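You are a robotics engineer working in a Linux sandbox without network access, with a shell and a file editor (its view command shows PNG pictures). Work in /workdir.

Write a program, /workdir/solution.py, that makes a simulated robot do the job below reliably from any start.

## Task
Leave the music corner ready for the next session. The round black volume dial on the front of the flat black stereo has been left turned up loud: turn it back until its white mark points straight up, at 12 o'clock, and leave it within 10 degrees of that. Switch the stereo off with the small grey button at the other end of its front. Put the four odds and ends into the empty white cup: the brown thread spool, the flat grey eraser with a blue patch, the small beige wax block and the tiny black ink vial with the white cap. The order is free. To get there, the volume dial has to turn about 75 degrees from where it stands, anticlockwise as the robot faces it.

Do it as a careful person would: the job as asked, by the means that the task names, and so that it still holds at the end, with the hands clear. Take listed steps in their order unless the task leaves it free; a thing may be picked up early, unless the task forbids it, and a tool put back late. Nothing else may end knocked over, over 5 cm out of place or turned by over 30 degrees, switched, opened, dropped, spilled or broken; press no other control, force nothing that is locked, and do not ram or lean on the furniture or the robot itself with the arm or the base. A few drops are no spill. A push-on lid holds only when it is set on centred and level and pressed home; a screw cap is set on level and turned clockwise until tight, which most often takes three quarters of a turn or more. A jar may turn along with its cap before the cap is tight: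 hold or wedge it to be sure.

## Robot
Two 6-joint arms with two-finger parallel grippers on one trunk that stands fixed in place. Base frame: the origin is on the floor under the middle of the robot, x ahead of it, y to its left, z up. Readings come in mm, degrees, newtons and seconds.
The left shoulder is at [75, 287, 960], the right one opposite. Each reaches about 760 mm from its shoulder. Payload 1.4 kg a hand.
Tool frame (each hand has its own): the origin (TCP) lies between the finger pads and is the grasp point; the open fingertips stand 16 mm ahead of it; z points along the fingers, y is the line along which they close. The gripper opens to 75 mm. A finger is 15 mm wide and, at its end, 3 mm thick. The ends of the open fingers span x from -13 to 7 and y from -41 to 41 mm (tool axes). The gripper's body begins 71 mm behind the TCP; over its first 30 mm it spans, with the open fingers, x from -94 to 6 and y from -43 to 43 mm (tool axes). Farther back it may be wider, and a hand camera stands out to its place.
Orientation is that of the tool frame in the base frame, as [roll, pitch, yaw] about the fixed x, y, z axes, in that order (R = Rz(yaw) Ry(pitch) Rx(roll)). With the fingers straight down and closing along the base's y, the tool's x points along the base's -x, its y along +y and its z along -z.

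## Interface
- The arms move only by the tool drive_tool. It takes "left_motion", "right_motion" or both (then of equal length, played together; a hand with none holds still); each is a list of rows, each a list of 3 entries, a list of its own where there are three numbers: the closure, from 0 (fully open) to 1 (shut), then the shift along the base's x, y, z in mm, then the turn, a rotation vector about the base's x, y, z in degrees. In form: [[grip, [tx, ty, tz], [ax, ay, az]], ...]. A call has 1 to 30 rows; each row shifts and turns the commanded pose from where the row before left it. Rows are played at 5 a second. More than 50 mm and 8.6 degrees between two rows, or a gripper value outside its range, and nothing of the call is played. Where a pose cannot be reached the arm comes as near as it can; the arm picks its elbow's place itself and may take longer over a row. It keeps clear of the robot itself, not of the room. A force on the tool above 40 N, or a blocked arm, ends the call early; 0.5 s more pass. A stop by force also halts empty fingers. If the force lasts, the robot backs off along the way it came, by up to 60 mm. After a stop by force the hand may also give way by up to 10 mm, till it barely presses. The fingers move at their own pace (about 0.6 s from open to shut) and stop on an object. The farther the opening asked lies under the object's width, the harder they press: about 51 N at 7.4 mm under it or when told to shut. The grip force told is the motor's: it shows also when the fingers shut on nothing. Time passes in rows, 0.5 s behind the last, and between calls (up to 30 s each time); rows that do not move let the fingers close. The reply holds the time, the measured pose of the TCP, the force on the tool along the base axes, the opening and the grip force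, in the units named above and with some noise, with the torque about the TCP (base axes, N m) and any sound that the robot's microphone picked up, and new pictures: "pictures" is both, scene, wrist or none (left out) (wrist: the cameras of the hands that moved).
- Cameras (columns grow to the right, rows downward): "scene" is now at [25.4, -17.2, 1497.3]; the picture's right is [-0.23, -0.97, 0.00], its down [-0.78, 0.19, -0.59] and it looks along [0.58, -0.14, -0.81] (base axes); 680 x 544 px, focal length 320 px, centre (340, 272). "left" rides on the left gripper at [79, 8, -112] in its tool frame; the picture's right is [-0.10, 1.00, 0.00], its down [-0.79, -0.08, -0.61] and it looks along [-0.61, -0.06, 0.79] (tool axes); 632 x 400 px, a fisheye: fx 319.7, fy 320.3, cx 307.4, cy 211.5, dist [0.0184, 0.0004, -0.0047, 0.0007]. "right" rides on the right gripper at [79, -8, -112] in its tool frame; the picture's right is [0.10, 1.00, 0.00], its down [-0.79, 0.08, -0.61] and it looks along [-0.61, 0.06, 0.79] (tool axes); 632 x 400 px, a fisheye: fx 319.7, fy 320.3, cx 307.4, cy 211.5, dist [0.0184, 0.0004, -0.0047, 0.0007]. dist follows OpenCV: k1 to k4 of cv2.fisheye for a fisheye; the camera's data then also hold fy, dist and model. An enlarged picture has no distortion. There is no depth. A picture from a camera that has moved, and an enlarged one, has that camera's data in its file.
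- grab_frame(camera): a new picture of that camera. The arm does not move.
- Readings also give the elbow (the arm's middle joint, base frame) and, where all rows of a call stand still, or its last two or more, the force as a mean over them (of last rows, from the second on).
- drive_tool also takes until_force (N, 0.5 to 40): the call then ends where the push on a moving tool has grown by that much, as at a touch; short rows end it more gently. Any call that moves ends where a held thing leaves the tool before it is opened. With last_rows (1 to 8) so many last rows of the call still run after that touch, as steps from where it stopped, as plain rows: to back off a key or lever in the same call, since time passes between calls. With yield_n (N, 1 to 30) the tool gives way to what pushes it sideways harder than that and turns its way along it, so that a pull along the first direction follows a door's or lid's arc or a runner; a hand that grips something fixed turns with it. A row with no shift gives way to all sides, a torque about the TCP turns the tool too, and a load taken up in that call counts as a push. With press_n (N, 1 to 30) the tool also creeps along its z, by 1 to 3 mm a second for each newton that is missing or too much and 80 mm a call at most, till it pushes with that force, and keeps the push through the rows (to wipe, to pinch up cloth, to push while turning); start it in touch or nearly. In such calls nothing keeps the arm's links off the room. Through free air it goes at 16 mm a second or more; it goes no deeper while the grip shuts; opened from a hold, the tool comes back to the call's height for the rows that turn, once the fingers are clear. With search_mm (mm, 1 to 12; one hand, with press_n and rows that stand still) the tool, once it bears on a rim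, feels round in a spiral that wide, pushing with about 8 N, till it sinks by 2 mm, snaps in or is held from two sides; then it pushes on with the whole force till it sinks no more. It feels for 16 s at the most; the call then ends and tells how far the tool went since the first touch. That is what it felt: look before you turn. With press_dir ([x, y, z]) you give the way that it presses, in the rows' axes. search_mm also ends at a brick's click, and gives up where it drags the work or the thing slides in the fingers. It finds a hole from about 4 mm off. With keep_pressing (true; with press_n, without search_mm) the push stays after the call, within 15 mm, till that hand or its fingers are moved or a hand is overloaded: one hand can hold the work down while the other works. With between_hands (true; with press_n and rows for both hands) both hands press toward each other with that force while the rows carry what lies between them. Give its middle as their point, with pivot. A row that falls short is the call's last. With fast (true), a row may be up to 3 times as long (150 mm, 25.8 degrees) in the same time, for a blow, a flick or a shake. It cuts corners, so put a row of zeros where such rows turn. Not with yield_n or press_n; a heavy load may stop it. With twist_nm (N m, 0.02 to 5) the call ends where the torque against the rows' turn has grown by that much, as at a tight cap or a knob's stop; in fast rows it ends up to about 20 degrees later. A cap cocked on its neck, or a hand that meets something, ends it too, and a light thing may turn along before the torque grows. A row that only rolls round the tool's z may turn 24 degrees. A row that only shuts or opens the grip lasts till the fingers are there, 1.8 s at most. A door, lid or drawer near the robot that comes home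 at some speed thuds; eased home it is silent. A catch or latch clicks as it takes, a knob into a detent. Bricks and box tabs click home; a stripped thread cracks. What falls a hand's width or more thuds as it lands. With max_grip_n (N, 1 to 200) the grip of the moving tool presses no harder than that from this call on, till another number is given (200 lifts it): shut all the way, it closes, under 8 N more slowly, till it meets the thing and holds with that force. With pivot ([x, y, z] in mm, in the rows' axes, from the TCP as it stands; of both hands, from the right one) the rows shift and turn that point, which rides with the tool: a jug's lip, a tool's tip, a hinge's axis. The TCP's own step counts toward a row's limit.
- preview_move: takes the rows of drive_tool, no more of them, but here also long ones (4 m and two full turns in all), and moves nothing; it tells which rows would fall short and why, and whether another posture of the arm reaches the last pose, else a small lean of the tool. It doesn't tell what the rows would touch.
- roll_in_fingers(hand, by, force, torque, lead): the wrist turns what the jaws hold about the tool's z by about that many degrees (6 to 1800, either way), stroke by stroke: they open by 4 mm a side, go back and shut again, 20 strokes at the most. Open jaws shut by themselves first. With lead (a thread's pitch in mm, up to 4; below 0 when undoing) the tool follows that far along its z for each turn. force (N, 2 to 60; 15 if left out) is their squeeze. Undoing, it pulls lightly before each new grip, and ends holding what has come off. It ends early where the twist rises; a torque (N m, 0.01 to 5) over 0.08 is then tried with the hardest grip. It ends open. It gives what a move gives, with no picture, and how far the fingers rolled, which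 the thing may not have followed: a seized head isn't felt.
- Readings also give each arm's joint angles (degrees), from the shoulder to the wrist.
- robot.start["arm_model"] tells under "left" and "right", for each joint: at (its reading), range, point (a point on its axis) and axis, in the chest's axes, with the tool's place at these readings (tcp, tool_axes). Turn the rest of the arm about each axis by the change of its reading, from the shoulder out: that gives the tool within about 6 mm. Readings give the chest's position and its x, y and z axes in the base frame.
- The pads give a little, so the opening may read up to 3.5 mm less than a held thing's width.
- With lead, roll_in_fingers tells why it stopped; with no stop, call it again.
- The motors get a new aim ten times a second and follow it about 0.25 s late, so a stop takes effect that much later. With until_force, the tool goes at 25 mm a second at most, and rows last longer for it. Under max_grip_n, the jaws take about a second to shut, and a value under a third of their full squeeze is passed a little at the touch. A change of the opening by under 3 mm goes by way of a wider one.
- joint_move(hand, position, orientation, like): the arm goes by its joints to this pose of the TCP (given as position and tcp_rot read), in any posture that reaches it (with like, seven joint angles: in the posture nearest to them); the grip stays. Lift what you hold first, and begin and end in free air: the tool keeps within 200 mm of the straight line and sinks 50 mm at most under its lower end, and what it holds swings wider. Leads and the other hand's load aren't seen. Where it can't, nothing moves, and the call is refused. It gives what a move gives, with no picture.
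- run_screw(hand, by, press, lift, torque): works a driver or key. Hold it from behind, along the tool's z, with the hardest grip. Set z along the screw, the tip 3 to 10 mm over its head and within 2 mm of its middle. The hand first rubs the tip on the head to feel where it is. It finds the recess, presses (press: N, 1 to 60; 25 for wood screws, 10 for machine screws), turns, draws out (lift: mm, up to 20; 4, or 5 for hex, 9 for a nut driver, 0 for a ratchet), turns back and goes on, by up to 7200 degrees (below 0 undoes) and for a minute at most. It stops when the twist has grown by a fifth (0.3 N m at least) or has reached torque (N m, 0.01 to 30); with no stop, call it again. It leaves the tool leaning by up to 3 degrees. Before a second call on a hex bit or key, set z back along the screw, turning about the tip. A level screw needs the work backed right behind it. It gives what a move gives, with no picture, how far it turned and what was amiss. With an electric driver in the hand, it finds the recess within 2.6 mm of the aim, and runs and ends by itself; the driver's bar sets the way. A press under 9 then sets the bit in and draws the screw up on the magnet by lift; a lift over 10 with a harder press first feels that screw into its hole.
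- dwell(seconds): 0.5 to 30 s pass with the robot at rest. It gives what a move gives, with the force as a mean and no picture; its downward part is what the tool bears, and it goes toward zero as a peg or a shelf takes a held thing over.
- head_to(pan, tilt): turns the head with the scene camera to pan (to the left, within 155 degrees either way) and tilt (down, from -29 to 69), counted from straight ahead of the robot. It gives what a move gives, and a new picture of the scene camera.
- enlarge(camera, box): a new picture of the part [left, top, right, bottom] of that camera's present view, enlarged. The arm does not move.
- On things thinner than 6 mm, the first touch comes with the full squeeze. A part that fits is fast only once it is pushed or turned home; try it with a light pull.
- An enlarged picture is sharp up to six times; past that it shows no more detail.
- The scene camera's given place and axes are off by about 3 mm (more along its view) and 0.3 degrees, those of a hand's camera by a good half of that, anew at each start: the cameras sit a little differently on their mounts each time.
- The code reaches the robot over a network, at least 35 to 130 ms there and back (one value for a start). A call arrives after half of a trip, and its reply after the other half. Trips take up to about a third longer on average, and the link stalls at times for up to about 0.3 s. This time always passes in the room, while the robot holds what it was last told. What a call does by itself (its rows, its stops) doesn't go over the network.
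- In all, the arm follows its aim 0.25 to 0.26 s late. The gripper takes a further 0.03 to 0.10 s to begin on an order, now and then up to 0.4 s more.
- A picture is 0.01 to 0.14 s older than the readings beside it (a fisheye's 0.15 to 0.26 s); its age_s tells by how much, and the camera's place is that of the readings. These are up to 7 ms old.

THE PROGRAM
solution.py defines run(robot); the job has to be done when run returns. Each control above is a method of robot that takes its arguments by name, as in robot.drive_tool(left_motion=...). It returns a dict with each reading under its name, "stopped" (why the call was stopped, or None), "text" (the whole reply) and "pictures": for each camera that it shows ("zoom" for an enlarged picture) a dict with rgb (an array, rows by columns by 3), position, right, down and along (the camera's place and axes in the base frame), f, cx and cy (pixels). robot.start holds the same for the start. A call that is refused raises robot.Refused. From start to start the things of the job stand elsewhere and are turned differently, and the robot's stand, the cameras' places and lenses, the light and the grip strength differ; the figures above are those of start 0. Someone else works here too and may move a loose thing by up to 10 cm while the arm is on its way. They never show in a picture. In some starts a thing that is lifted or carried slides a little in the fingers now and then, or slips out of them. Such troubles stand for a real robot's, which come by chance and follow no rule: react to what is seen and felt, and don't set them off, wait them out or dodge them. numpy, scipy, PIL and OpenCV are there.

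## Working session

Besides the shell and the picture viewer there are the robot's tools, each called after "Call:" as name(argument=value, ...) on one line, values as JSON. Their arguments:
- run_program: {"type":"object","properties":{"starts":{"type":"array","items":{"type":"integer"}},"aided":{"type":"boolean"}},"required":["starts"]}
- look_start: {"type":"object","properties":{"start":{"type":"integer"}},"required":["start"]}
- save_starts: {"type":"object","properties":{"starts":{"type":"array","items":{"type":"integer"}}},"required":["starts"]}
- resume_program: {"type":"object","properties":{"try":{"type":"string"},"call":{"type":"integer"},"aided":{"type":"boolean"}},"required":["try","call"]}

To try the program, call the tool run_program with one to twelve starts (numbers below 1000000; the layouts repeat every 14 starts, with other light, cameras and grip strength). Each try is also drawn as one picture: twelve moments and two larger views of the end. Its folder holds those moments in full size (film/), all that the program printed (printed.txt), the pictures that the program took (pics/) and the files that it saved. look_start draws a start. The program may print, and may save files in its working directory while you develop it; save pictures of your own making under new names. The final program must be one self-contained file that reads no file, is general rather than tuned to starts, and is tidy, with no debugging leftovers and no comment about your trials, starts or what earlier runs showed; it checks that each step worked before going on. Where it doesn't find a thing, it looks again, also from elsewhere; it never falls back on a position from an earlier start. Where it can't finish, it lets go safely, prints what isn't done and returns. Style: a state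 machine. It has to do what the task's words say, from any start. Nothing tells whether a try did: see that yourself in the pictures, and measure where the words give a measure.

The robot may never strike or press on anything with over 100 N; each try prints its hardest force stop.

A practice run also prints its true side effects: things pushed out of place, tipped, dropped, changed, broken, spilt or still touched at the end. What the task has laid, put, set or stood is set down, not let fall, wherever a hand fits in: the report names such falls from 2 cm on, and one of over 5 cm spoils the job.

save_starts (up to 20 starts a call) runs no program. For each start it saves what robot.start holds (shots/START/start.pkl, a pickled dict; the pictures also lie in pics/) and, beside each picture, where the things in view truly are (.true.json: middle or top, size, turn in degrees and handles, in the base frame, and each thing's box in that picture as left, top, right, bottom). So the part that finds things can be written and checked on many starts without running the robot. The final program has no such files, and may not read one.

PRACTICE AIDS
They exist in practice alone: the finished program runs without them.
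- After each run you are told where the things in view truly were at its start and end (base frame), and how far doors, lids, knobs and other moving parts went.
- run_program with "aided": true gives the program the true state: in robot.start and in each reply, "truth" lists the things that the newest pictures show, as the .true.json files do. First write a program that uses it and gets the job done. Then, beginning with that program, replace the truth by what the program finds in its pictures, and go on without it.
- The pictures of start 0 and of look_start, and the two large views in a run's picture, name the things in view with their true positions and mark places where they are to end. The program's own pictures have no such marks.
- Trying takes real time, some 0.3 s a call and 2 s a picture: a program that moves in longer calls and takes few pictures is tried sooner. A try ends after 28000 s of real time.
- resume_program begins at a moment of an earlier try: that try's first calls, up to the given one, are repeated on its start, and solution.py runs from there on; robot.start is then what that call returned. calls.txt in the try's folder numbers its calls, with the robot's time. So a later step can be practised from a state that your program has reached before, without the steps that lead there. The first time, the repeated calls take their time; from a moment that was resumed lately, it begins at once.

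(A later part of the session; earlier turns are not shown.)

```bash
cd /workdir; ls; ls dev parts; wc -l parts/*; cat dev/build.sh dev/mk.sh dev/tail.py; cat parts/p1_base.py parts/p2_vision.py
```

```text
dev
parts
pics
runs
shots
solution.py
start0
dev:
__pycache__
al.py
al2.py
build.sh
c1.py
c2.py
c3.py
c4.py
cols.pkl
d1.py
d2.py
d3.py
e_common.py
e_dial.py
e_dial2.py
e_dial3.py
e_dial4.py
geo.py
h1.py
harness.py
k.py
k1.py
lg.sh
lib.py
mk.sh
mont.py
o.png
o2.png
pl.py
pl2.py
pl3.py
pl4.py
sol.py
t1.py
t10.py
t11.py
t12.py
t2.py
t3.py
t4.py
t5.py
t6.py
t7.py
t8.py
t9.py
tail.py
truecam.py
v1.py
v2.py
v3.py
v4.py
v5.py
views.pkl

parts:
p1_base.py
p2_vision.py
p3_desk.py
p4_arm.py
p5_plan.py
p6_job.py
  136 parts/p1_base.py
  249 parts/p2_vision.py
  109 parts/p3_desk.py
  197 parts/p4_arm.py
  173 parts/p5_plan.py
  369 parts/p6_job.py
 1233 total
#!/bin/sh
cat /workdir/parts/p*.py > /workdir/dev/sol.py
#!/bin/sh
cd /workdir; sh dev/build.sh; cat dev/sol.py dev/tail.py > solution.py


import sys; sys.path.insert(0,'/workdir/dev')
from harness import Rec, instrument
def run(robot):
    robot=Rec(robot); instrument(globals(),robot); job=Job(robot); state=job.survey; robot.job=job
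    try:
        while state:
            robot.log('==',state.__name__,job.step,'call',robot.n); state=state()
    finally: robot.close()
import itertools
from collections import Counter
from dataclasses import dataclass

import cv2
import numpy as np
from scipy.spatial.transform import Rotation

# Lengths are in mm, angles in degrees, all in the base frame unless said otherwise.
X, Y, Z = np.eye(3)
DESK = 760.0
WORK_AREA = (300.0, 900.0, -520.0, 320.0)  # x and y limits of the part of the desk that is searched

CUP_R, CUP_INNER_R, CUP_H, CUP_FLOOR = 42.0, 38.5, 72.0, 4.0
STEREO_W, STEREO_D, STEREO_H = 400.0, 260.0, 72.0
# Places on the stereo: depth behind its front, to the left of its middle, above the desk.
DIAL_NECK, DIAL_R = 10.0, 16.0  # from the middle of the dial's head to the stereo's front; its radius
MARK_AHEAD = 6.5  # of the dial's middle
DIAL_AT = np.array([-DIAL_NECK, -171.0, 26.0])
BUTTON_AT = np.array([-3.0, 174.0, 26.0])


def turn(vector):
    """Rotation matrices of rotation vectors."""
    return Rotation.from_rotvec(vector, degrees=True).as_matrix()


def spin(axis, angles):
    return turn(np.multiply.outer(np.asarray(angles, float), axis))


def rotvec(matrix):
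    return Rotation.from_matrix(matrix).as_rotvec(degrees=True)


def norm(v):
    return np.linalg.norm(v, axis=-1)


def unit(v):
    return v / norm(v)[..., None]


def dot(a, b):
    return (a * b).sum(-1)


def heading(v):
    return np.degrees(np.arctan2(v[..., 1], v[..., 0]))


def grid(*values):
    return np.array(list(itertools.product(*values)), float)


def rings(*sections):
    """Points of a round body, from its (radius, height) sections."""
    angles = np.arange(24) * np.pi / 12
    return np.array([(r * np.cos(a), r * np.sin(a), z) for r, z in sections for a in angles])


def block(size, bevel):
    """Points of a block with bevelled edges."""
    half = np.array(size) / 2
    return np.vstack([grid((-1, 1), (-1, 1), (-1, 1)) * (half - bevel * (1 - axis)) for axis in np.eye(3)])


# ---------------------------------------------------------------- the things

@dataclass
class Kind:
    size: tuple   # along its own x, y and z
    parts: tuple  # (colour, points about its middle) of each convex part
    rests: tuple  # (its own direction that points up, turns about the vertical worth trying)
    round: bool = False


HALF_TURN, FULL_TURN = range(0, 180, 15), range(0, 360, 20)
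KINDS = {
    "cup": Kind((84, 84, 72), (("white", rings((39, -36), (CUP_R, -30), (CUP_R, 36))),), ((Z, (0,)),), True),
    "wax": Kind((22, 22, 47), (("beige", block((22, 22, 47), 2.0)),),
                ((Z, range(0, 90, 15)), (X, HALF_TURN))),
    "spool": Kind((26, 26, 36), (("brown", rings((12.5, -18), (12.5, 18))),),
                  ((Z, (0,)), (X, HALF_TURN)), True),
    "vial": Kind((22, 22, 37), (("black", rings((10.5, -18.5), (10.5, 1), (8, 6))),
                                ("cap", rings((8.7, 6), (8.7, 18.5)))),
                 ((Z, (0,)), (X, FULL_TURN), (-Z, (0,))), True),
    "eraser": Kind((22, 45, 12), (("lilac", block((22, 45, 12), 1.0)),),
                   ((Z, HALF_TURN), (X, HALF_TURN), (Y, HALF_TURN))),
    "stereo": Kind((0, STEREO_W, STEREO_H), (("panel", block((0, STEREO_W, STEREO_H), 0)),),
                   ((Z, range(-45, 46, 5)),)),
    "case": Kind((STEREO_D, STEREO_W, STEREO_H), (("", block((STEREO_D, STEREO_W, STEREO_H), 0)),), ()),
    "dial": Kind((10, 32, 32), (("", rings((6, -6), (12, -4), (DIAL_R, 0), (12, 4), (6, 6))[:, ::-1]),), ()),
    "button": Kind((6, 22, 15), (("", block((6, 22, 15), 1.5)),), ()),
}


@dataclass
class Thing:
    name: str
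    pos: np.ndarray
    rot: np.ndarray
    score: float = 0.0

    @property
    def kind(self):
        return KINDS[self.name]

    @property
    def points(self):
        return self.pos + np.vstack([points for _, points in self.kind.parts]) @ self.rot.T

    @property
    def upright(self):
        return abs(self.rot[2, 2]) > 0.7

    def moved(self, shift=0.0, by=0.0):
        return Thing(self.name, self.pos + shift, spin(Z, by) @ self.rot, self.score)

    def distance(self, points):
        """From points to the thing's surface; below 0 inside it."""
        local, half = np.abs((points - self.pos) @ self.rot), np.array(self.kind.size) / 2
        out = np.stack([norm(local[..., :2]), local[..., 2]], -1) - half[1:] if self.kind.round else local - half
        return norm(np.maximum(out, 0)) + np.minimum(out.max(-1), 0)

    def place(self, offset):
        """A place given on the thing, its height counted from the desk."""
        return np.array([*self.pos[:2], DESK]) + self.rot @ offset


def resting(name, up, yaw):
    """The thing at rest on the desk with its own direction `up` pointing up, at x = y = 0."""
    lay = Rotation.align_vectors([Z], [up])[0].as_matrix()
    return Thing(name, Z * (DESK + abs(up @ KINDS[name].size) / 2), spin(Z, yaw) @ lay)


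# ---------------------------------------------------------------- seeing

# Ranges of log red, log red/green and log blue/green, each counted from the desk's own colour.
COLOURS = {
    "desk": ((-0.5, 0.36), (-0.26, 0.70), (-0.07, 0.10)),
    "white": ((0.0, 3.0), (-0.60, -0.12), (-0.06, 0.24)),
    "cap": ((0.45, 3.0), (-0.60, -0.18), (-0.14, 0.09)),
    "beige": ((-0.15, 1.9), (-0.62, -0.21), (-0.36, -0.035)),
    "brown": ((-0.7, 1.3), (-0.24, 0.13), (-0.40, -0.055)),
    "lilac": ((-0.35, 1.9), (-0.62, -0.20), (0.125, 1.0)),
    "black": ((-2.3, 0.3), (-0.70, -0.08), (-0.14, 0.20)),
    "panel": ((-3.0, -0.85), (-0.80, 0.05), (-0.12, 2.0)),
}
COLOUR_EDGE = (0.20, 0.08, 0.05)


class View:
    """A picture with its camera."""

    def __init__(self, picture):
        self.rgb = picture["rgb"].astype(np.float32)
        self.pos = np.array(picture["position"], float)
        self.rot = np.array([picture["right"], picture["down"], picture["along"]], float).T
        self.focal = np.array([picture["f"], picture.get("fy", picture["f"])], float)
        self.centre = np.array([picture["cx"], picture["cy"]], float) - 0.5
        self.dist = picture["dist"] if picture.get("model") == "fisheye" else None
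        self.clear = np.ones(self.rgb.shape[:2], np.float32)  # 0 where the hand is in the way
        self._tones, self._colours = None, {}

    def _fisheye(self, angle):
        return 1 + sum(k * angle ** (2 * i + 2) for i, k in enumerate(self.dist))

    def project(self, points):
        local = (np.asarray(points, float) - self.pos) @ self.rot
        if self.dist is None:
            scale = 1 / np.maximum(local[..., 2], 1.0)
        else:
            off = norm(local[..., :2]) + 1e-9
            angle = np.minimum(np.arctan2(off, local[..., 2]), 1.6)
            scale = angle * self._fisheye(angle) / off
        return self.centre + self.focal * local[..., :2] * scale[..., None]

    def rays(self, pixels):
        xy = (np.asarray(pixels, float) - self.centre) / self.focal
        if self.dist is None:
            return unit(np.concatenate([xy, np.ones_like(xy[..., :1])], -1)) @ self.rot.T
        bent = norm(xy)[..., None] + 1e-9
        angle = bent
        for _ in range(5):
            angle = bent / self._fisheye(angle)
        return np.concatenate([np.sin(angle) * xy / bent, np.cos(angle)], -1) @ self.rot.T

    def hit(self, pixels, point, normal=Z):
        """Where the pixels' rays meet a plane."""
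        rays = self.rays(pixels)
        return self.pos + rays * (((point - self.pos) @ normal) / (rays @ normal))[..., None]

    def sample(self, image, points):
        """An image's values at a 2-D array of places in the room; 0 outside the picture."""
        return cv2.remap(image, self.project(points).astype(np.float32), None, cv2.INTER_LINEAR)

    def outline(self, points, origin=(0, 0), shape=None):
        """Mask of a convex body's outline in a window of the picture."""
        mask = np.zeros(shape or self.clear.shape, np.uint8)
        pixels = np.clip(self.project(points) - origin, -3000, 3000)
        cv2.fillConvexPoly(mask, cv2.convexHull(np.round(pixels * 16).astype(np.int32)), 1, shift=4)
        return mask.astype(np.float32)

    @property
    def tones(self):
        """Log brightness and hues, counted from the desk's, which takes out exposure and colour cast."""
        if self._tones is None:
            r, g, b = np.log(cv2.GaussianBlur(self.rgb, (0, 0), 0.8) + 6).transpose(2, 0, 1)
            tones = np.dstack([r, r - g, b - g])
            x0, x1, y0, y1 = WORK_AREA
            places = grid(np.arange(x0, x1, 5), np.arange(y0, y1, 5), [DESK])[None]
            seen = self.sample(tones, places)[self.sample(self.clear, places) > 0.99]
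            wood = seen[(seen[:, 1] > 0.2) & (seen[:, 1] < 0.75) & (np.abs(seen[:, 2] + 0.05) < 0.14)]
            self._tones = tones - np.median(wood if len(wood) > 20 else tones.reshape(-1, 3), 0)
        return self._tones

    def colour(self, name):
        """How well each pixel has that colour, from 0 to 1."""
        if name not in self._colours:
            low, high = np.array(COLOURS[name], np.float32).T
            inside = np.minimum(self.tones - low, high - self.tones) / np.float32(COLOUR_EDGE)
            self._colours[name] = np.clip(inside + 0.5, 0, 1).min(-1)
            if name != "desk":
                self._colours[name] *= 1 - self.colour("desk")
        return self._colours[name]


def climb(score, start, steps, rounds=4):
    """Pattern search for the values with the highest score; a step of 0 holds a value."""
    best, steps = np.array(start, float), np.diag(np.array(steps, float))
    top = score(best)
    for _ in range(rounds):
        for _ in range(8):
            before = top
            for step in (s * sign for s in steps if s.any() for sign in (1, -1)):
                value = score(best + step)
                if value > top:
                    best, top = best + step, value
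            if top == before:
                break
        steps /= 2
    return best, top


def visible(view, hiders):
    """Mask of the pixels that neither the hand nor one of these things covers."""
    known = view.clear.copy()
    for hider in hiders:
        known *= 1 - cv2.dilate(view.outline(hider.points), np.ones((5, 5), np.uint8))
    return known


def in_sight(view, thing, known):
    """The share of the thing's outline that lies in the picture and is not covered."""
    whole = cv2.contourArea(cv2.convexHull(view.project(thing.points).astype(np.float32)))
    return float((view.outline(thing.points) * known).sum() / (whole + 1e-6))


def overlap(view, thing, known, margin=0.22):
    """How well the thing's outline and colours match the picture, from 0 to 1."""
    pixels = view.project(thing.points)
    pad = margin * np.ptp(pixels, axis=0).min() + 2
    x0, y0 = np.maximum(pixels.min(0) - pad, 0).astype(int)
    x1, y1 = np.minimum(pixels.max(0) + pad, known.shape[::-1]).astype(int)
    if min(x1 - x0, y1 - y0) < 4:
        return 0.0
    window = np.s_[y0:y1, x0:x1]
    known = known[window]
    if thing.name == "cup":
        known = known * (1 - view.outline(thing.pos + rings((CUP_R - 8, CUP_H / 2)), (x0, y0), known.shape))
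    parts = sorted(((colour, thing.pos + points @ thing.rot.T) for colour, points in thing.kind.parts),
                   key=lambda part: norm(part[1].mean(0) - view.pos))
    covered, scores = np.zeros_like(known), []
    for colour, points in parts:
        mask = view.outline(points, (x0, y0), known.shape) * (1 - covered)
        covered += mask
        shown = view.colour(colour)[window] * known
        both, mine = (shown * mask).sum(), (mask * known).sum()
        stray = (shown * (1 - mask)).sum() * (0.25 if colour == "black" else 1.0)
        scores.append(both / (mine + stray + 1e-6))
    whole = cv2.contourArea(cv2.convexHull(pixels.astype(np.float32)))
    share = (covered * known).sum() / (whole + 1e-6)
    return float(np.prod(scores) ** (1 / len(scores)) * min(1.0, share / 0.35) * min(1.0, 0.8 + 0.3 * share))


def fit(view, thing, known, step=4.0):
    """The thing shifted and turned on the desk to where it matches the picture best."""
    turns = 0 if thing.kind.round and thing.upright else 2.0 if thing.name == "stereo" else 10.0
    best, top = climb(lambda v: overlap(view, thing.moved(np.array([v[0], v[1], 0]), v[2]), known),
                      (0, 0, 0), (step, step, turns), rounds=5)
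    found = thing.moved(np.array([best[0], best[1], 0]), best[2])
    found.score = top
    return found


def shaded(view, thing):
    """Whether a white thing shows light and shade, as a sheet of paper does not."""
    white = view.outline(thing.points) * cv2.erode(view.colour("white"), np.ones((5, 5), np.uint8)) > 0.5
    return white.any() and np.ptp(np.percentile(view.tones[white, 0], (15, 85))) > 0.15


def find(view, name, hiders=(), least=0.55):
    """The best match for a thing anywhere on the desk, however it rests; None if there is none."""
    kind, known = KINDS[name], visible(view, hiders)
    colour, part = kind.parts[-1]
    mask = (view.colour(colour) * known > 0.5).astype(np.uint8)
    mask = cv2.morphologyEx(mask, cv2.MORPH_CLOSE, np.ones((3, 3), np.uint8))
    mask = cv2.morphologyEx(mask, cv2.MORPH_OPEN, np.ones((5, 5), np.uint8))
    _, _, stats, centres = cv2.connectedComponentsWithStats(mask)
    poses = [[resting(name, up, yaw) for yaw in yaws] for up, yaws in kind.rests]
    x0, x1, y0, y1 = WORK_AREA

    def put(pose, pixel):
        middle = pose.pos + pose.rot @ part.mean(0)
        return pose.moved(view.hit(pixel, middle) - middle)

    best = None
    for area, centre in zip(stats[1:, cv2.CC_STAT_AREA], centres[1:]):
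        guess = put(poses[0][len(poses[0]) // 2], centre)
        if view.rays(centre)[2] > -0.15 or not (x0 < guess.pos[0] < x1 and y0 < guess.pos[1] < y1):
            continue
        if not 0.2 < area / (view.outline(guess.pos + part @ guess.rot.T).sum() + 1) < 3:
            continue
        for rank, rest in enumerate(poses):
            tries = sorted((put(pose, centre) for pose in rest), key=lambda t: -overlap(view, t, known))
            for thing in tries[:2]:
                if overlap(view, thing, known) > 0.4 * least:
                    thing = fit(view, thing, known, 8.0 if name in ("cup", "stereo") else 4.0)
                    thing.score -= 0.04 * rank
                    if (best is None or thing.score > best.score) and (name != "cup" or shaded(view, thing)):
                        best = thing
    return best if best is not None and best.score > least else None


def shows_in_cup(view, cup, name):
    """Whether a patch of the thing's colour shows through the cup's mouth."""
    mouth = view.outline(cup.pos + rings((CUP_INNER_R - 5, CUP_H / 2))) * view.clear
    colour = view.colour(KINDS[name].parts[0][0]) * (view.tones[..., 0] < (-0.5 if name == "vial" else 9))
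    patch = cv2.morphologyEx(colour * mouth, cv2.MORPH_OPEN, np.ones((3, 3), np.uint8))
    return bool(patch.sum() > 0.03 * mouth.sum() > 0)


def find_control(view, guess, reach=18.0):
    """The dial or the button near a guess, found by its outline against the stereo's dark front."""
    scale = view.focal[0] / norm(guess.pos - view.pos)
    mask = cv2.GaussianBlur(view.outline(guess.points), (0, 0), 0.7)
    edge = mask - cv2.GaussianBlur(mask, (0, 0), 1.5 * scale)
    middle, size, reach = view.project(guess.pos), int(46 * scale), int(reach * scale)
    red = cv2.getRectSubPix(view.tones[..., 0].copy(), (size + 2 * reach,) * 2, tuple(middle))
    light = np.clip(red - np.percentile(red, 15), 0.2, 1.0).astype(np.float32)
    match = cv2.matchTemplate(light, cv2.getRectSubPix(edge, (size, size), tuple(middle)), cv2.TM_CCORR)
    match = cv2.resize(match, None, fx=5, fy=5, interpolation=cv2.INTER_CUBIC) / (0.8 * edge[edge > 0].sum())
    _, score, _, peak = cv2.minMaxLoc(match)
    return Thing(guess.name, view.hit(middle + (np.array(peak) - 2) / 5 - reach, guess.pos), guess.rot, score)


def mark_angle(view, dial):
    """The angle of the dial's white mark, clockwise from 12 o'clock; None if it doesn't show."""
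    steps = np.arange(-15, 15.1, 0.25)
    face = grid(steps, steps).reshape(len(steps), len(steps), 2)  # up and to the right
    places = dial.pos + face @ np.array([Z, -dial.rot[:, 1]]) - MARK_AHEAD * dial.rot[:, 0]
    light = view.sample(view.rgb[..., 1].copy(), places)
    light = (light - cv2.morphologyEx(light, cv2.MORPH_OPEN, np.ones((21, 21), np.uint8))) * (norm(face) < 15)
    level = np.percentile(light, 99)
    count, labels = cv2.connectedComponents((light > 0.4 * level).astype(np.uint8))
    if count < 2 or level < 12:
        return None
    mark = labels == np.bincount(labels.ravel())[1:].argmax() + 1
    weights = np.minimum(light[mark], 0.7 * level) - 0.35 * level
    middle = np.average(face[mark], 0, weights)
    if mark.sum() < 150 or not 4 < norm(middle) < 13:
        return None
    along = np.linalg.eigh(np.cov(face[mark].T, aweights=weights))[1][:, 1]
    along *= np.sign(along @ middle)
    return float(heading(unit(middle) + along))


def displays_lit(view, stereo):
    """Whether the strip of displays along the top of the stereo's front shines."""
    strip = grid([0], np.arange(-190, 100), np.arange(48, 68))
    light = view.sample(view.rgb.max(-1), (stereo.place(np.zeros(3)) + strip @ stereo.rot.T)[None])
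    return bool((light > 200).mean() > 0.03)
```

```bash
cd /workdir; cat parts/p3_desk.py parts/p4_arm.py
```

```text
class DeskMap:
    """The desk seen from above: its extent, and its grain, by which a hand camera's true place is found."""
    CELL = 1.5

    def __init__(self, views, things):
        x0, x1, y0, y1 = WORK_AREA
        xs, ys = np.arange(x0, x1, self.CELL), np.arange(y0, y1, self.CELL)
        self.places = grid(xs, ys, [DESK]).reshape(len(xs), len(ys), 3)
        self.grain = np.zeros((len(xs), len(ys), 2), np.float32)
        wood = np.zeros(self.grain.shape[:2], np.float32)
        for view in views:
            grain, usable = self._grain(view, visible(view, things), True)
            self.grain[usable] = grain[usable]
            wood = np.maximum(wood, view.sample(view.colour("desk") * view.clear, self.places))
        wood = (cv2.blur(wood, (9, 9)) > 0.6).astype(np.uint8)
        wood = cv2.morphologyEx(wood, cv2.MORPH_OPEN, cv2.getStructuringElement(cv2.MORPH_ELLIPSE, (45, 45)))
        self.top = np.zeros_like(wood)
        if wood.any():
            cv2.fillConvexPoly(self.top, cv2.convexHull(cv2.findNonZero(wood)), 1)

    def holds(self, points):
        """Whether the desk lies under these points."""
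        cell = np.round((points[..., :2] - self.places[0, 0, :2]) / self.CELL).astype(int)
        inside = np.clip(cell, 0, np.array(self.top.shape) - 1)
        return (self.top[inside[..., 0], inside[..., 1]] > 0) & (cell == inside).all(-1)

    def backdrop(self, view):
        """Mask of the pixels that have the desk behind them."""
        pixels = np.dstack(np.indices(view.clear.shape)[::-1])
        return self.holds(view.hit(pixels, DESK * Z)) & (view.rays(pixels)[..., 2] < -0.05)

    def _grain(self, view, known, usable):
        """The picture laid flat on the desk, with only its fine and faint pattern left."""
        logs = np.log(view.sample(cv2.GaussianBlur(view.rgb, (0, 0), 0.8), self.places) + 6)
        bands = np.dstack([logs[..., 0], logs[..., 1:].mean(-1)])
        usable = usable & (view.sample(known, self.places) > 0.99)

        def smooth(image, sigma):
            weight = usable.astype(np.float32)
            return cv2.GaussianBlur(image * weight[..., None], (0, 0), sigma) / (
                cv2.GaussianBlur(weight, (0, 0), sigma)[..., None] + 1e-4)

        strong = np.abs(smooth(bands, 0.8) - smooth(bands, 4)).max(-1) > 0.26
        usable &= cv2.dilate(strong.astype(np.uint8), np.ones((5, 5), np.uint8)) == 0
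        fine = smooth(bands, 0.8) - smooth(bands, 4)
        fine /= np.sqrt(smooth(fine ** 2, 10)) + 0.01
        return np.clip(fine, -2.5, 2.5) * usable[..., None], usable

    def _matches(self, view, things, reach, most=110):
        """Rays of the camera, in its own axes, and the places on the desk whose grain they show."""
        towards = self.places - view.pos
        near = (self.top > 0) & (norm(towards) < 420) & (unit(towards)[..., 2] < -0.22)
        grain, usable = self._grain(view, visible(view, things), near)
        half = 11
        edge = half + reach
        cover = cv2.blur(usable.astype(np.float32), (2 * half + 1,) * 2)
        cells = np.argwhere(cover[edge:-edge:6, edge:-edge:6] > 0.7) * 6 + edge
        seen, true = [], []
        for i, j in np.random.default_rng(0).permutation(cells)[:most]:
            match = sum(cv2.matchTemplate(self.grain[i - edge:i + edge + 1, j - edge:j + edge + 1, k],
                                          grain[i - half:i + half + 1, j - half:j + half + 1, k],
                                          cv2.TM_CCOEFF_NORMED) for k in (0, 1)) / 2
            a, b = np.unravel_index(match.argmax(), match.shape)
            if match[a, b] > 0.4 and 0 < min(a, b) and max(a, b) < 2 * reach:
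                peak = [(lo - hi) / (2 * (lo - 2 * mid + hi) - 1e-9)
                        for lo, mid, hi in (match[a - 1:a + 2, b], match[a, b - 1:b + 2])]
                seen.append(self.places[i, j])
                true.append(self.places[i, j, :2] + (np.array([a, b]) - reach + peak) * self.CELL)
        return unit(np.reshape(seen, (-1, 3)) - view.pos) @ view.rot, np.array(true)

    def locate(self, view, tcp, things):
        """Moves the view to its true place. Gives that turn about the TCP and that shift, or None."""
        pos, rot = view.pos, view.rot
        prior = np.diag(1 / np.array([3.0, 3.0, 3.0, 6.0, 6.0, 6.0]) ** 2)
        rng, error = np.random.default_rng(0), np.zeros(6)

        def camera(e):
            return tcp + e[3:] + turn(e[:3]) @ (pos - tcp), turn(e[:3]) @ rot

        def misses(e):
            at, axes = camera(e)
            down = rays @ axes.T
            return (at + down * (DESK - at[2]) / down[:, 2:])[:, :2] - true

        for reach, slack in ((22, 4.0), (6, 2.0), (3, 1.4)):
            rays, true = self._matches(view, things, reach)
            if len(rays) < 10:
                break
            miss = misses(error)
            slope = np.stack([(misses(error + 0.01 * axis) - miss) / 0.01 for axis in np.eye(6)], -1)
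            trios = rng.integers(len(rays), size=(500, 3))
            rows, right = slope[trios].reshape(-1, 6, 6), miss[trios].reshape(-1, 6, 1)
            steps = -np.linalg.solve(rows.mT @ rows + prior, rows.mT @ right + (prior @ error)[:, None])[..., 0]
            left = norm(miss + np.einsum("nij,kj->kni", slope, steps))
            error = error + steps[np.exp(-0.5 * (left / slack) ** 2).sum(1).argmax()]
            for _ in range(6):
                miss = misses(error)
                weighted = (slope / (1 + (2 * norm(miss) / slack) ** 2)[:, None, None] ** 2).reshape(-1, 6)
                error = error - np.linalg.solve(weighted.T @ slope.reshape(-1, 6) + prior,
                                                weighted.T @ miss.ravel() + prior @ error)
            view.pos, view.rot = camera(error)
        else:
            agree = (norm(misses(error)) < slack).sum()
            if agree >= max(12, 0.5 * len(rays)) and norm(error[:3]) < 13 and norm(error[3:]) < 25:
                return turn(error[:3]), error[3:]
        view.pos, view.rot = pos, rot
        return None



# ---------------------------------------------------------------- the arms

MIRROR = {"right": 1, "left": -1}
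SHOULDER = {side: np.array([60.0, -300.0 * sign, 960.0]) for side, sign in MIRROR.items()}
LINKS = np.array([(20, 0, 0), (0, 0, 264), (-60, 0, 245), (0, 0, 73.9), (0, 0, 0), (44, 0, 166.4)])
JOINT_LOW, JOINT_HIGH = np.array([(-148, -88, 2, -88, 2, -118), (173, 118, 175, 88, 178, 118)])
CAMERA_AT = np.array([86.0, 0.0, -121.0])  # the middle of its housing, in the tool frame
FULL_OPENING, TIP = 75.0, 16.0  # the fingertips stand TIP ahead of the TCP
MOST_LEAD = np.array([10.0, 10.0, 20.0])  # of the command over the tool, when it puts a miss right
TRAVEL_Z = DESK + CUP_H + 25  # the hand and its load travel above this


def facing(azimuth, tilt, roll=0.0, bank=0.0):
    """Tool axes: the fingers lean by tilt from straight down toward the azimuth, and bank to the left."""
    return spin(Z, azimuth) @ spin(X, bank) @ spin(Y, 180 - np.asarray(tilt)) @ spin(Z, roll)


def joints(side, pos, rot):
    """Joint angles for tool poses, and how far these lie within reach (degrees or mm, whichever is less)."""
    wrist = pos - rot @ LINKS[5] - SHOULDER[side]
    out = unit(wrist * (1, 1, 0))
    across, along = np.cross(Z, out), rot[..., 2]
    link = unit(along - across * dot(along, across)[..., None])
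    span = wrist - LINKS[3, 2] * link - LINKS[0, 0] * out
    upper, fore = norm(LINKS[1:3])
    bend = np.arccos(np.clip((dot(span, span) - upper ** 2 - fore ** 2) / (2 * upper * fore), -1, 1))
    lift = np.degrees(np.arctan2(dot(span, out), span[..., 2])
                      - np.arctan2(fore * np.sin(bend), upper + fore * np.cos(bend)))
    elbow = np.degrees(bend + np.arctan2(-LINKS[2, 0], LINKS[2, 2]))
    pitch = np.degrees(np.arctan2(dot(link, out), link[..., 2])) % 360 - lift - elbow
    swing = np.degrees(np.arcsin(np.clip(dot(along, across), -1, 1)))
    hinge = np.cross(across, link)
    roll = np.degrees(np.arctan2(dot(rot[..., 0], np.cross(along, hinge)), dot(rot[..., 0], hinge)))
    sign = MIRROR[side]
    angles = np.stack([sign * heading(out), lift, elbow, pitch, 90 - sign * swing, sign * roll], -1)
    margin = np.minimum(angles - JOINT_LOW, JOINT_HIGH - angles).min(-1)
    return angles, np.minimum(margin, upper + fore - norm(span))


def tool_pose(side, angles):
    sign = MIRROR[side]
    pos, rot = SHOULDER[side], np.eye(3)
    for axis, angle, link in zip((sign * Z, Y, Y, Y, sign * X, sign * Z), angles - (0, 0, 0, 0, 90, 0), LINKS):
        rot = rot @ spin(axis, angle)
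        pos = pos + rot @ link
    return pos, rot


def finger_points(opening, sign, levels=(16, 10, 3, -5, -13, -21, -30, -40, -50, -60, -73)):
    """Points on one finger, a wedge that grows toward the hand; in the tool frame."""
    points = []
    for z in levels:
        back = np.interp(-z, (-16, 0, 20, 40, 50, 60, 71), (-4, -14, -30, -48, -61, -86, -94))
        points.append(grid(np.linspace(back, 6, int(6 - back) // 14 + 2),
                           sign * (opening / 2 + np.array([0, 3 + 0.31 * (TIP - z)])), [z]))
    return np.vstack(points)


def body_points(half_width=46):
    return grid(np.linspace(-94, 6, 7), np.linspace(-half_width, half_width, 7), (-72, -85, -100))


def hand_points(side, opening):
    """Points on the fingers, the gripper's body, its motor and its camera; in the tool frame."""
    motor = rings((29, -115), (29, -140), (36, -170), (36, -200))[::2] - 44 * X
    camera = block((30, 32, 30), 6) + CAMERA_AT - 8 * MIRROR[side] * Y
    stalk = grid(np.arange(0, 70, 14), [0], [-118])
    return np.vstack([finger_points(opening, 1), finger_points(opening, -1), body_points(), motor, camera, stalk])


def carried(points, pos, rot):
    """Points of the tool frame in the base frame, for one pose or many."""
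    return pos[..., None, :] + points @ np.swapaxes(rot, -1, -2)


def lifted(pos, rot, hanging=TIP):
    """The place straight above at which the fingers, with what hangs below them, and the camera can travel."""
    camera = (rot @ CAMERA_AT)[..., 2] - 20
    height = np.maximum(TRAVEL_Z + np.maximum(hanging, -camera), pos[..., 2])
    return pos * (1, 1, 0) + height[..., None] * Z


class Arm:
    """One arm. Poses are true ones: the readings put right by what the hand's camera last showed."""

    def __init__(self, robot, side):
        self.robot, self.side = robot, side
        self.bend, self.offset, self.closure = np.eye(3), np.zeros(3), 0.0
        self.load = None  # what the fingers hold, in the tool frame
        self._note(robot.start)
        self.aim = self.read

    def _note(self, reply):
        self.reply = reply
        self.read = (np.array(reply[self.side + "_position"], float),
                     Rotation.from_euler("xyz", reply[self.side + "_tcp_rot"], degrees=True).as_matrix())
        self.opening = reply[self.side + "_opening"]

    @property
    def pos(self):
        return self.read[0] + self.offset

    @property
    def rot(self):
        return self.read[1] @ self.bend

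    def as_read(self, pos, rot):
        return pos - self.offset, rot @ self.bend.T

    def reach(self, pos, rot):
        return joints(self.side, *self.as_read(pos, rot))[1]

    def _drive(self, aims, pace=40.0, rest=0, **options):
        """Leads the command through these poses. False if the move was stopped."""
        rows = []
        for pos, rot in aims:
            shift, by = pos - self.aim[0], rotvec(rot @ self.aim[1].T)
            count = int(max(norm(shift) / pace, norm(by) / 7)) + 1
            rows += [[self.closure, (shift / count).tolist(), (by / count).tolist()]] * count
            self.aim = pos, rot
        rows += [[self.closure, [0, 0, 0], [0, 0, 0]]] * rest
        for first in range(0, len(rows), 30):
            self._note(self.robot.drive_tool(**{self.side + "_motion": rows[first:first + 30]}, **options))
            if self.reply["stopped"] or "out of reach" in self.reply["text"]:
                self.aim = self.read
                return False
        return True

    def go(self, pos, rot, pace=25.0, **options):
        """Along a straight line."""
        return self._drive([self.as_read(pos, rot)], pace, **options)

    def nudge(self, shift, pace=10.0, **options):
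        return self._drive([(self.aim[0] + shift, self.aim[1])], pace, **options)

    def travel(self, pos, rot):
        """Through free air, with all joints turning evenly."""
        goal = self.as_read(pos, rot)
        start, end = joints(self.side, *self.aim)[0], joints(self.side, *goal)[0]
        count = int(np.abs(end - start).max() / 6) + 1
        way = [tool_pose(self.side, start + (end - start) * step / count) for step in range(1, count)]
        return self._drive(way + [goal])

    def _correct(self, miss):
        """A step toward making good a miss that never leads the command far from the tool, as it may be touching."""
        lead = self.aim[0] - self.read[0]
        return np.clip(np.clip(0.75 * miss, -6, 6), np.minimum(-MOST_LEAD - lead, 0), np.maximum(MOST_LEAD - lead, 0))

    def settle(self, pos, within, tries=6):
        """Works against the joints' friction till the TCP is this near, along x, y and z."""
        for _ in range(tries):
            if (np.abs(pos - self.pos) < within).all() or not self.nudge(self._correct(pos - self.pos)):
                break

    def advance(self, pos, way, step, slack):
        """Along `way` to pos, in steps that put the drift right.

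        Ends early at a click, or at a touch: where the tool trails its command by `slack` more than at first."""
        trail = (self.aim[0] - self.read[0]) @ way
        for _ in range(20):
            miss = pos - self.pos
            if miss @ way < 1.2 or (self.aim[0] - self.read[0]) @ way > trail + slack:
                break
            shift = np.clip(miss @ way, 2.5, step) * way + self._correct(miss - (miss @ way) * way)
            if not self.nudge(shift) or "click" in self.reply["text"]:
                break

    def rise(self, hanging=TIP):
        """Straight up to travelling height."""
        top = lifted(self.pos, self.rot, hanging)
        return self._drive([(place - self.offset, self.aim[1]) for place in (self.pos + 15 * Z, top + 15 * Z)], 12.0)

    def swing(self, centre, by):
        """Turns the tool about a point, by a rotation vector."""
        arm = self.pos - centre
        return self._drive([(self.aim[0] + turn(by * part) @ arm - arm, turn(by * part) @ self.aim[1])
                            for part in np.arange(1, 5) / 4])

    def open_to(self, opening, **options):
        self.closure = float(np.clip(1 - opening / FULL_OPENING, 0, 1))
        return self._drive([self.aim], rest=1, **options)

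    def look(self, desk, things):
        """The hand camera's view, and whether the desk's grain told where the hand truly is."""
        self._note(self.robot.dwell(seconds=0.5))
        view = View(self.robot.grab_frame(camera=self.side)["pictures"][self.side])
        parts = [finger_points(self.opening, 1), finger_points(self.opening, -1), body_points(60)]
        for part in parts + ([self.load.points] if self.load else []):
            view.clear *= 1 - cv2.dilate(view.outline(carried(part, *self.read)), np.ones((9, 9), np.uint8))
        error = desk.locate(view, self.read[0], things)
        if error is not None:
            self.bend, self.offset = self.read[1].T @ error[0] @ self.read[1], error[1]
        else:
            by = self.rot @ self.read[1].T
            view.pos, view.rot = self.pos + by @ (view.pos - self.read[0]), by @ view.rot
        return view, error is not None
```

```bash
cd /workdir; cat parts/p5_plan.py
```

```text
# ---------------------------------------------------------------- choosing poses

RIGHT_LIMIT = -470.0           # the rack stands beyond this y
PAD = np.array([-2.0, 0.0, 6.0])  # the middle of the hold, in the tool frame
HANGING = 45.0                 # a load reaches at most this far below the TCP
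STROKE = 18.0                  # the dial is turned by this much at a time
RUN_UP = 28.0                  # the last part of the way to the dial


@dataclass
class Pose:
    pos: np.ndarray
    rot: np.ndarray
    opening: float
    gap: float = 0.0    # to the nearest obstacle
    width: float = 0.0  # of what the fingers are to shut on


def clearance(points, pos, rot, obstacles):
    """For each pose, the least distance from these points of the tool to the desk, the rack or an obstacle.

    The fingertips may come down to the desk."""
    floor, gaps = np.where(points[:, 2] > -15, -np.inf, DESK), []
    for first in range(0, len(pos), 200):
        cloud = carried(points, pos[first:first + 200], rot[first:first + 200])
        each = [cloud[..., 2] - floor, cloud[..., 1] - RIGHT_LIMIT] + [thing.distance(cloud) for thing in obstacles]
        gaps.append(np.min(each, (0, 2)))
    return np.concatenate(gaps or [[]])


def vantage(arm, pose, hanging=TIP):
    """A place at travelling height from which the hand's camera sees where the pose is."""
    above = lifted(pose.pos, pose.rot, hanging)
    back = above - 0.45 * (above - pose.pos)[2] * unit(pose.rot[:, 2] * (1, 1, 0))
    return back if arm.reach(back, pose.rot) > 2 else above


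def plan_pick(arm, thing, obstacles):
    """A grasp from above that closes on two opposite sides; None if there is none."""
    ways = grid(range(-84, 85, 6), range(12, 65, 4), [0], range(-12, 13, 6))
    rot = spin(Z, heading(thing.pos - SHOULDER[arm.side])) @ facing(*ways.T)
    size, closing = np.array(thing.kind.size), np.abs(rot[..., 1] @ thing.rot).clip(0, 1)
    if thing.kind.round:
        sides = [(size[0], np.degrees(np.arcsin(closing[:, 2])), 15)]
    else:  # a long thing turns square between the fingers even from far askew
        level = np.flatnonzero(abs(thing.rot[2]) < 0.7)
        sides = [(size[k], np.degrees(np.arccos(closing[:, k])), 46 if size[level].max() > 1.5 * size[k] else 30)
                 for k in level]
    if thing.name == "vial":
        hold = thing.pos - (0 if thing.rot[2, 2] > 0.7 else 8) * thing.rot[:, 2]
    else:
        hold = thing.pos + max(0.0, thing.pos[2] - DESK - 9) * Z
    best, least = None, np.inf
    for (width, askew, limit), extra in itertools.product(sides, (16, 28, 40)):
        if width + extra > FULL_OPENING:
            continue
        points, pos = hand_points(arm.side, width + extra), hold - rot @ PAD
        pos[:, 2] += np.maximum(DESK + 2 - carried(points[points[:, 2] > 0], pos, rot)[..., 2].min(1), 0)
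        reach = np.minimum(arm.reach(pos - 8 * Z, rot), arm.reach(lifted(pos, rot, HANGING), rot))
        spare = extra - (0 if thing.kind.round else 0.3 * askew + 0.005 * askew ** 2)
        chosen = np.flatnonzero((reach > 4) & (askew < limit) & (spare > 12))
        gap = clearance(points, pos[chosen], rot[chosen], obstacles)
        awkward = (0.2 * askew + 0.3 * abs(ways[:, 3]) + 0.12 * abs(ways[:, 1] - 30) + 0.02 * abs(ways[:, 0])
                   - 0.5 * np.minimum(reach, 14) + 0.4 * width - 0.25 * np.minimum(spare, 26) + 0.05 * extra)
        cost = np.where(gap > 2, awkward[chosen] - 1.5 * np.minimum(gap, 14), np.inf)
        if len(cost) and cost.min() < least:
            k = cost.argmin()
            best, least = Pose(pos[chosen[k]], rot[chosen[k]], width + extra, gap[k], width), cost[k]
    return best


def held(thing, pos, rot, width):
    """The thing in the frame of a tool that has shut on it to that width: centred and square between the fingers."""
    local = rot.T @ thing.rot
    if thing.kind.round:
        across = unit(Y - local[:, 2] * local[1, 2])
    else:
        k = (np.abs(local[1]) - np.abs(np.array(thing.kind.size) - width) / 20).argmax()
        across = local[:, k] * np.sign(local[1, k])
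    square = Rotation.align_vectors([Y], [across])[0].as_matrix()
    return Thing(thing.name, rot.T @ (thing.pos - pos) * (1, 0, 1), square @ local)


def plan_place(arm, width, cup, taken, obstacles, last):
    """Where to let go in the cup: low, beside the spots taken and leaving room; the last thing on top of them."""
    ways = grid(range(-60, 61, 12), range(14, 55, 4), [0], range(-12, 13, 12))
    rot = spin(Z, heading(cup.pos - SHOULDER[arm.side])) @ facing(*ways.T)
    foot = (rot @ arm.load.pos) * (1, 1, 0) + (arm.load.points @ rot.mT)[..., 2].min(1)[:, None] * Z
    middle = cup.pos * (1, 1, 0) + (DESK + CUP_FLOOR) * Z
    keep = np.minimum(arm.reach(middle - foot, rot), arm.reach(lifted(middle - foot, rot, HANGING), rot)) > 0
    ways, rot, foot = ways[keep], rot[keep], foot[keep]
    opening = width + 7
    fingers = np.vstack([finger_points(opening, sign, np.arange(TIP, -56, -4))[1::2] for sign in (1, -1)])
    hand, body = carried(fingers, -foot, rot), carried(arm.load.points, -foot, rot)
    lean = np.degrees(np.arccos(np.abs((rot @ arm.load.rot)[:, 2]).max(1).clip(0, 1)))
    awkward = 0.25 * lean + 0.03 * abs(ways[:, 0]) + 0.1 * abs(ways[:, 3])
    options = []
    for spot in grid(np.arange(-24, 25, 4), np.arange(-24, 25, 4), [0]):
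        outside = norm((hand + spot)[..., :2]) > CUP_INNER_R - 3
        above = np.where(outside, CUP_H - CUP_FLOOR - hand[..., 2], 0).max(1)
        wall = CUP_INNER_R - norm((body + spot)[..., :2]).max(1)
        room = np.full(len(rot), 8.0)
        for other, radius, height in taken:
            beside = np.minimum(norm((body + spot - other)[..., :2]).min(1), norm(spot - other) - 10) - radius
            over = norm((hand + spot - other)[..., :2]) < radius + 1
            above = np.maximum(above, np.where(over, height - hand[..., 2], 0).max(1))
            above = np.maximum(above, np.where(beside < 0, height, 0))
            room = np.minimum(room, beside)
        cost = awkward + 0.2 * above + 0.6 * np.maximum(above - 15, 0) - 2 * np.minimum(wall, 5)
        cost += 0.3 * norm(spot) if last else -1.2 * norm(spot) - 1.5 * np.minimum(room, 5)
        options += [(cost[k], k, spot + above[k] * Z) for k in np.argsort(cost)[:12] if wall[k] > 2]
    points = hand_points(arm.side, opening)
    for _, k, spot in sorted(options, key=lambda option: option[0]):
        pos = middle + spot - foot[k]
        gap = clearance(points[points[:, 2] < -65], pos[None], rot[k][None], [cup, *obstacles])[0]
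        if gap > 8 and min(arm.reach(pos - 8 * Z, rot[k]), arm.reach(lifted(pos, rot[k], HANGING), rot[k])) > 4:
            return Pose(pos, rot[k], opening, gap, width)
    return None


def plan_shift(arm, cup, shift, obstacles):
    """A hold on the cup's wall, just under its rim, by which it can be shifted; None if there is none."""
    azimuth, tilt, side = grid(range(-60, 61, 10), range(16, 49, 4), (-1, 1)).T
    rot = spin(Z, heading(cup.pos - SHOULDER[arm.side])) @ facing(azimuth, tilt)
    pos = cup.pos + (CUP_H / 2 - 4) * Z + (CUP_R - 2) * side[:, None] * rot[..., 1] - rot @ PAD
    opening = 24.0
    points = hand_points(arm.side, opening)
    gap = np.minimum(*[clearance(points, pos + end, rot, obstacles) for end in (0, shift)])
    reach = np.min([arm.reach(place, rot) for end in (0, shift)
                    for place in (pos + end - 8 * Z, lifted(pos + end, rot))], 0)
    k = (-np.minimum(gap, 16) - np.minimum(reach, 14) + 0.1 * abs(tilt - 24) + 0.04 * abs(azimuth)).argmin()
    return Pose(pos[k], rot[k], opening, gap[k], CUP_R - CUP_INNER_R) if min(gap[k], reach[k]) > 4 else None


def way_in(rot, dial):
    """The direction in which the fingers come to the dial: steeply, so that they pass on either side of it."""
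    return unit(rot[..., 2] - 0.4 * dial.rot[:, 0])


def plan_pinch(arm, dial, obstacles):
    """A square hold on the dial's rim, at the middle of a stroke; None if there is none."""
    axis, opening = dial.rot[:, 0], 2 * DIAL_R + 13
    roll, tilt, askew = grid(range(-48, 49, 6), range(42, 57, 2), range(-9, 10, 3)).T
    rot = dial.rot @ spin(X, roll) @ facing(askew, tilt)
    points = hand_points(arm.side, opening)
    tips, rest = points[points[:, 2] > 0], points[points[:, 2] < -15]
    offset = -rot @ (-1, 0, 12)
    offset += (DIAL_NECK - 2.5 - (carried(tips, offset, rot) @ axis).max(1))[:, None] * axis
    poses = [(dial.pos + (offset - back * way_in(rot, dial)) @ end.T, end @ rot)
             for end in spin(axis, (-STROKE / 2, STROKE / 2)) for back in (0, RUN_UP)]
    reach = np.min([arm.reach(*pose) for pose in poses] + [arm.reach(lifted(*poses[1]), poses[1][1])], 0)
    chosen = np.flatnonzero(reach > 4)
    loose = [thing for thing in obstacles if thing.name != "case"]
    gap = np.min([clearance(rest, pos[chosen], axes[chosen], loose) for pos, axes in poses], 0)
    awkward = 0.7 * abs(askew) + 0.04 * abs(roll) + 0.2 * abs(tilt - 48) - 0.3 * np.minimum(reach, 12)
    if not len(chosen) or gap.max() < 3:
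        return None
    k = (awkward[chosen] - 1.5 * np.minimum(gap, 14)).argmin()
    return Pose(dial.pos + offset[chosen[k]], rot[chosen[k]], opening, gap[k], 2 * DIAL_R)


def plan_press(arm, button, obstacles):
    """The shut fingertips on the button, the hand on its side with its camera toward the desk."""
    ways = grid(range(-20, 21, 5), range(55, 76, 3), [-90 * MIRROR[arm.side]])
    rot = button.rot @ facing(*ways.T)
    pos = button.pos - 3 * button.rot[:, 0] - rot @ (1, 0, TIP)
    points = hand_points(arm.side, 0)
    gap = clearance(points[points[:, 2] < -15], pos, rot, obstacles)
    reach = np.minimum(arm.reach(pos + 12 * button.rot[:, 0], rot), arm.reach(lifted(pos, rot), rot))
    k = (-np.minimum(gap, 16) - np.minimum(reach, 14) + 0.1 * abs(ways[:, 0]) - 0.2 * ways[:, 1]).argmin()
    return Pose(pos[k], rot[k], 0.0, gap[k]) if min(gap[k], reach[k]) > 3 else None
```

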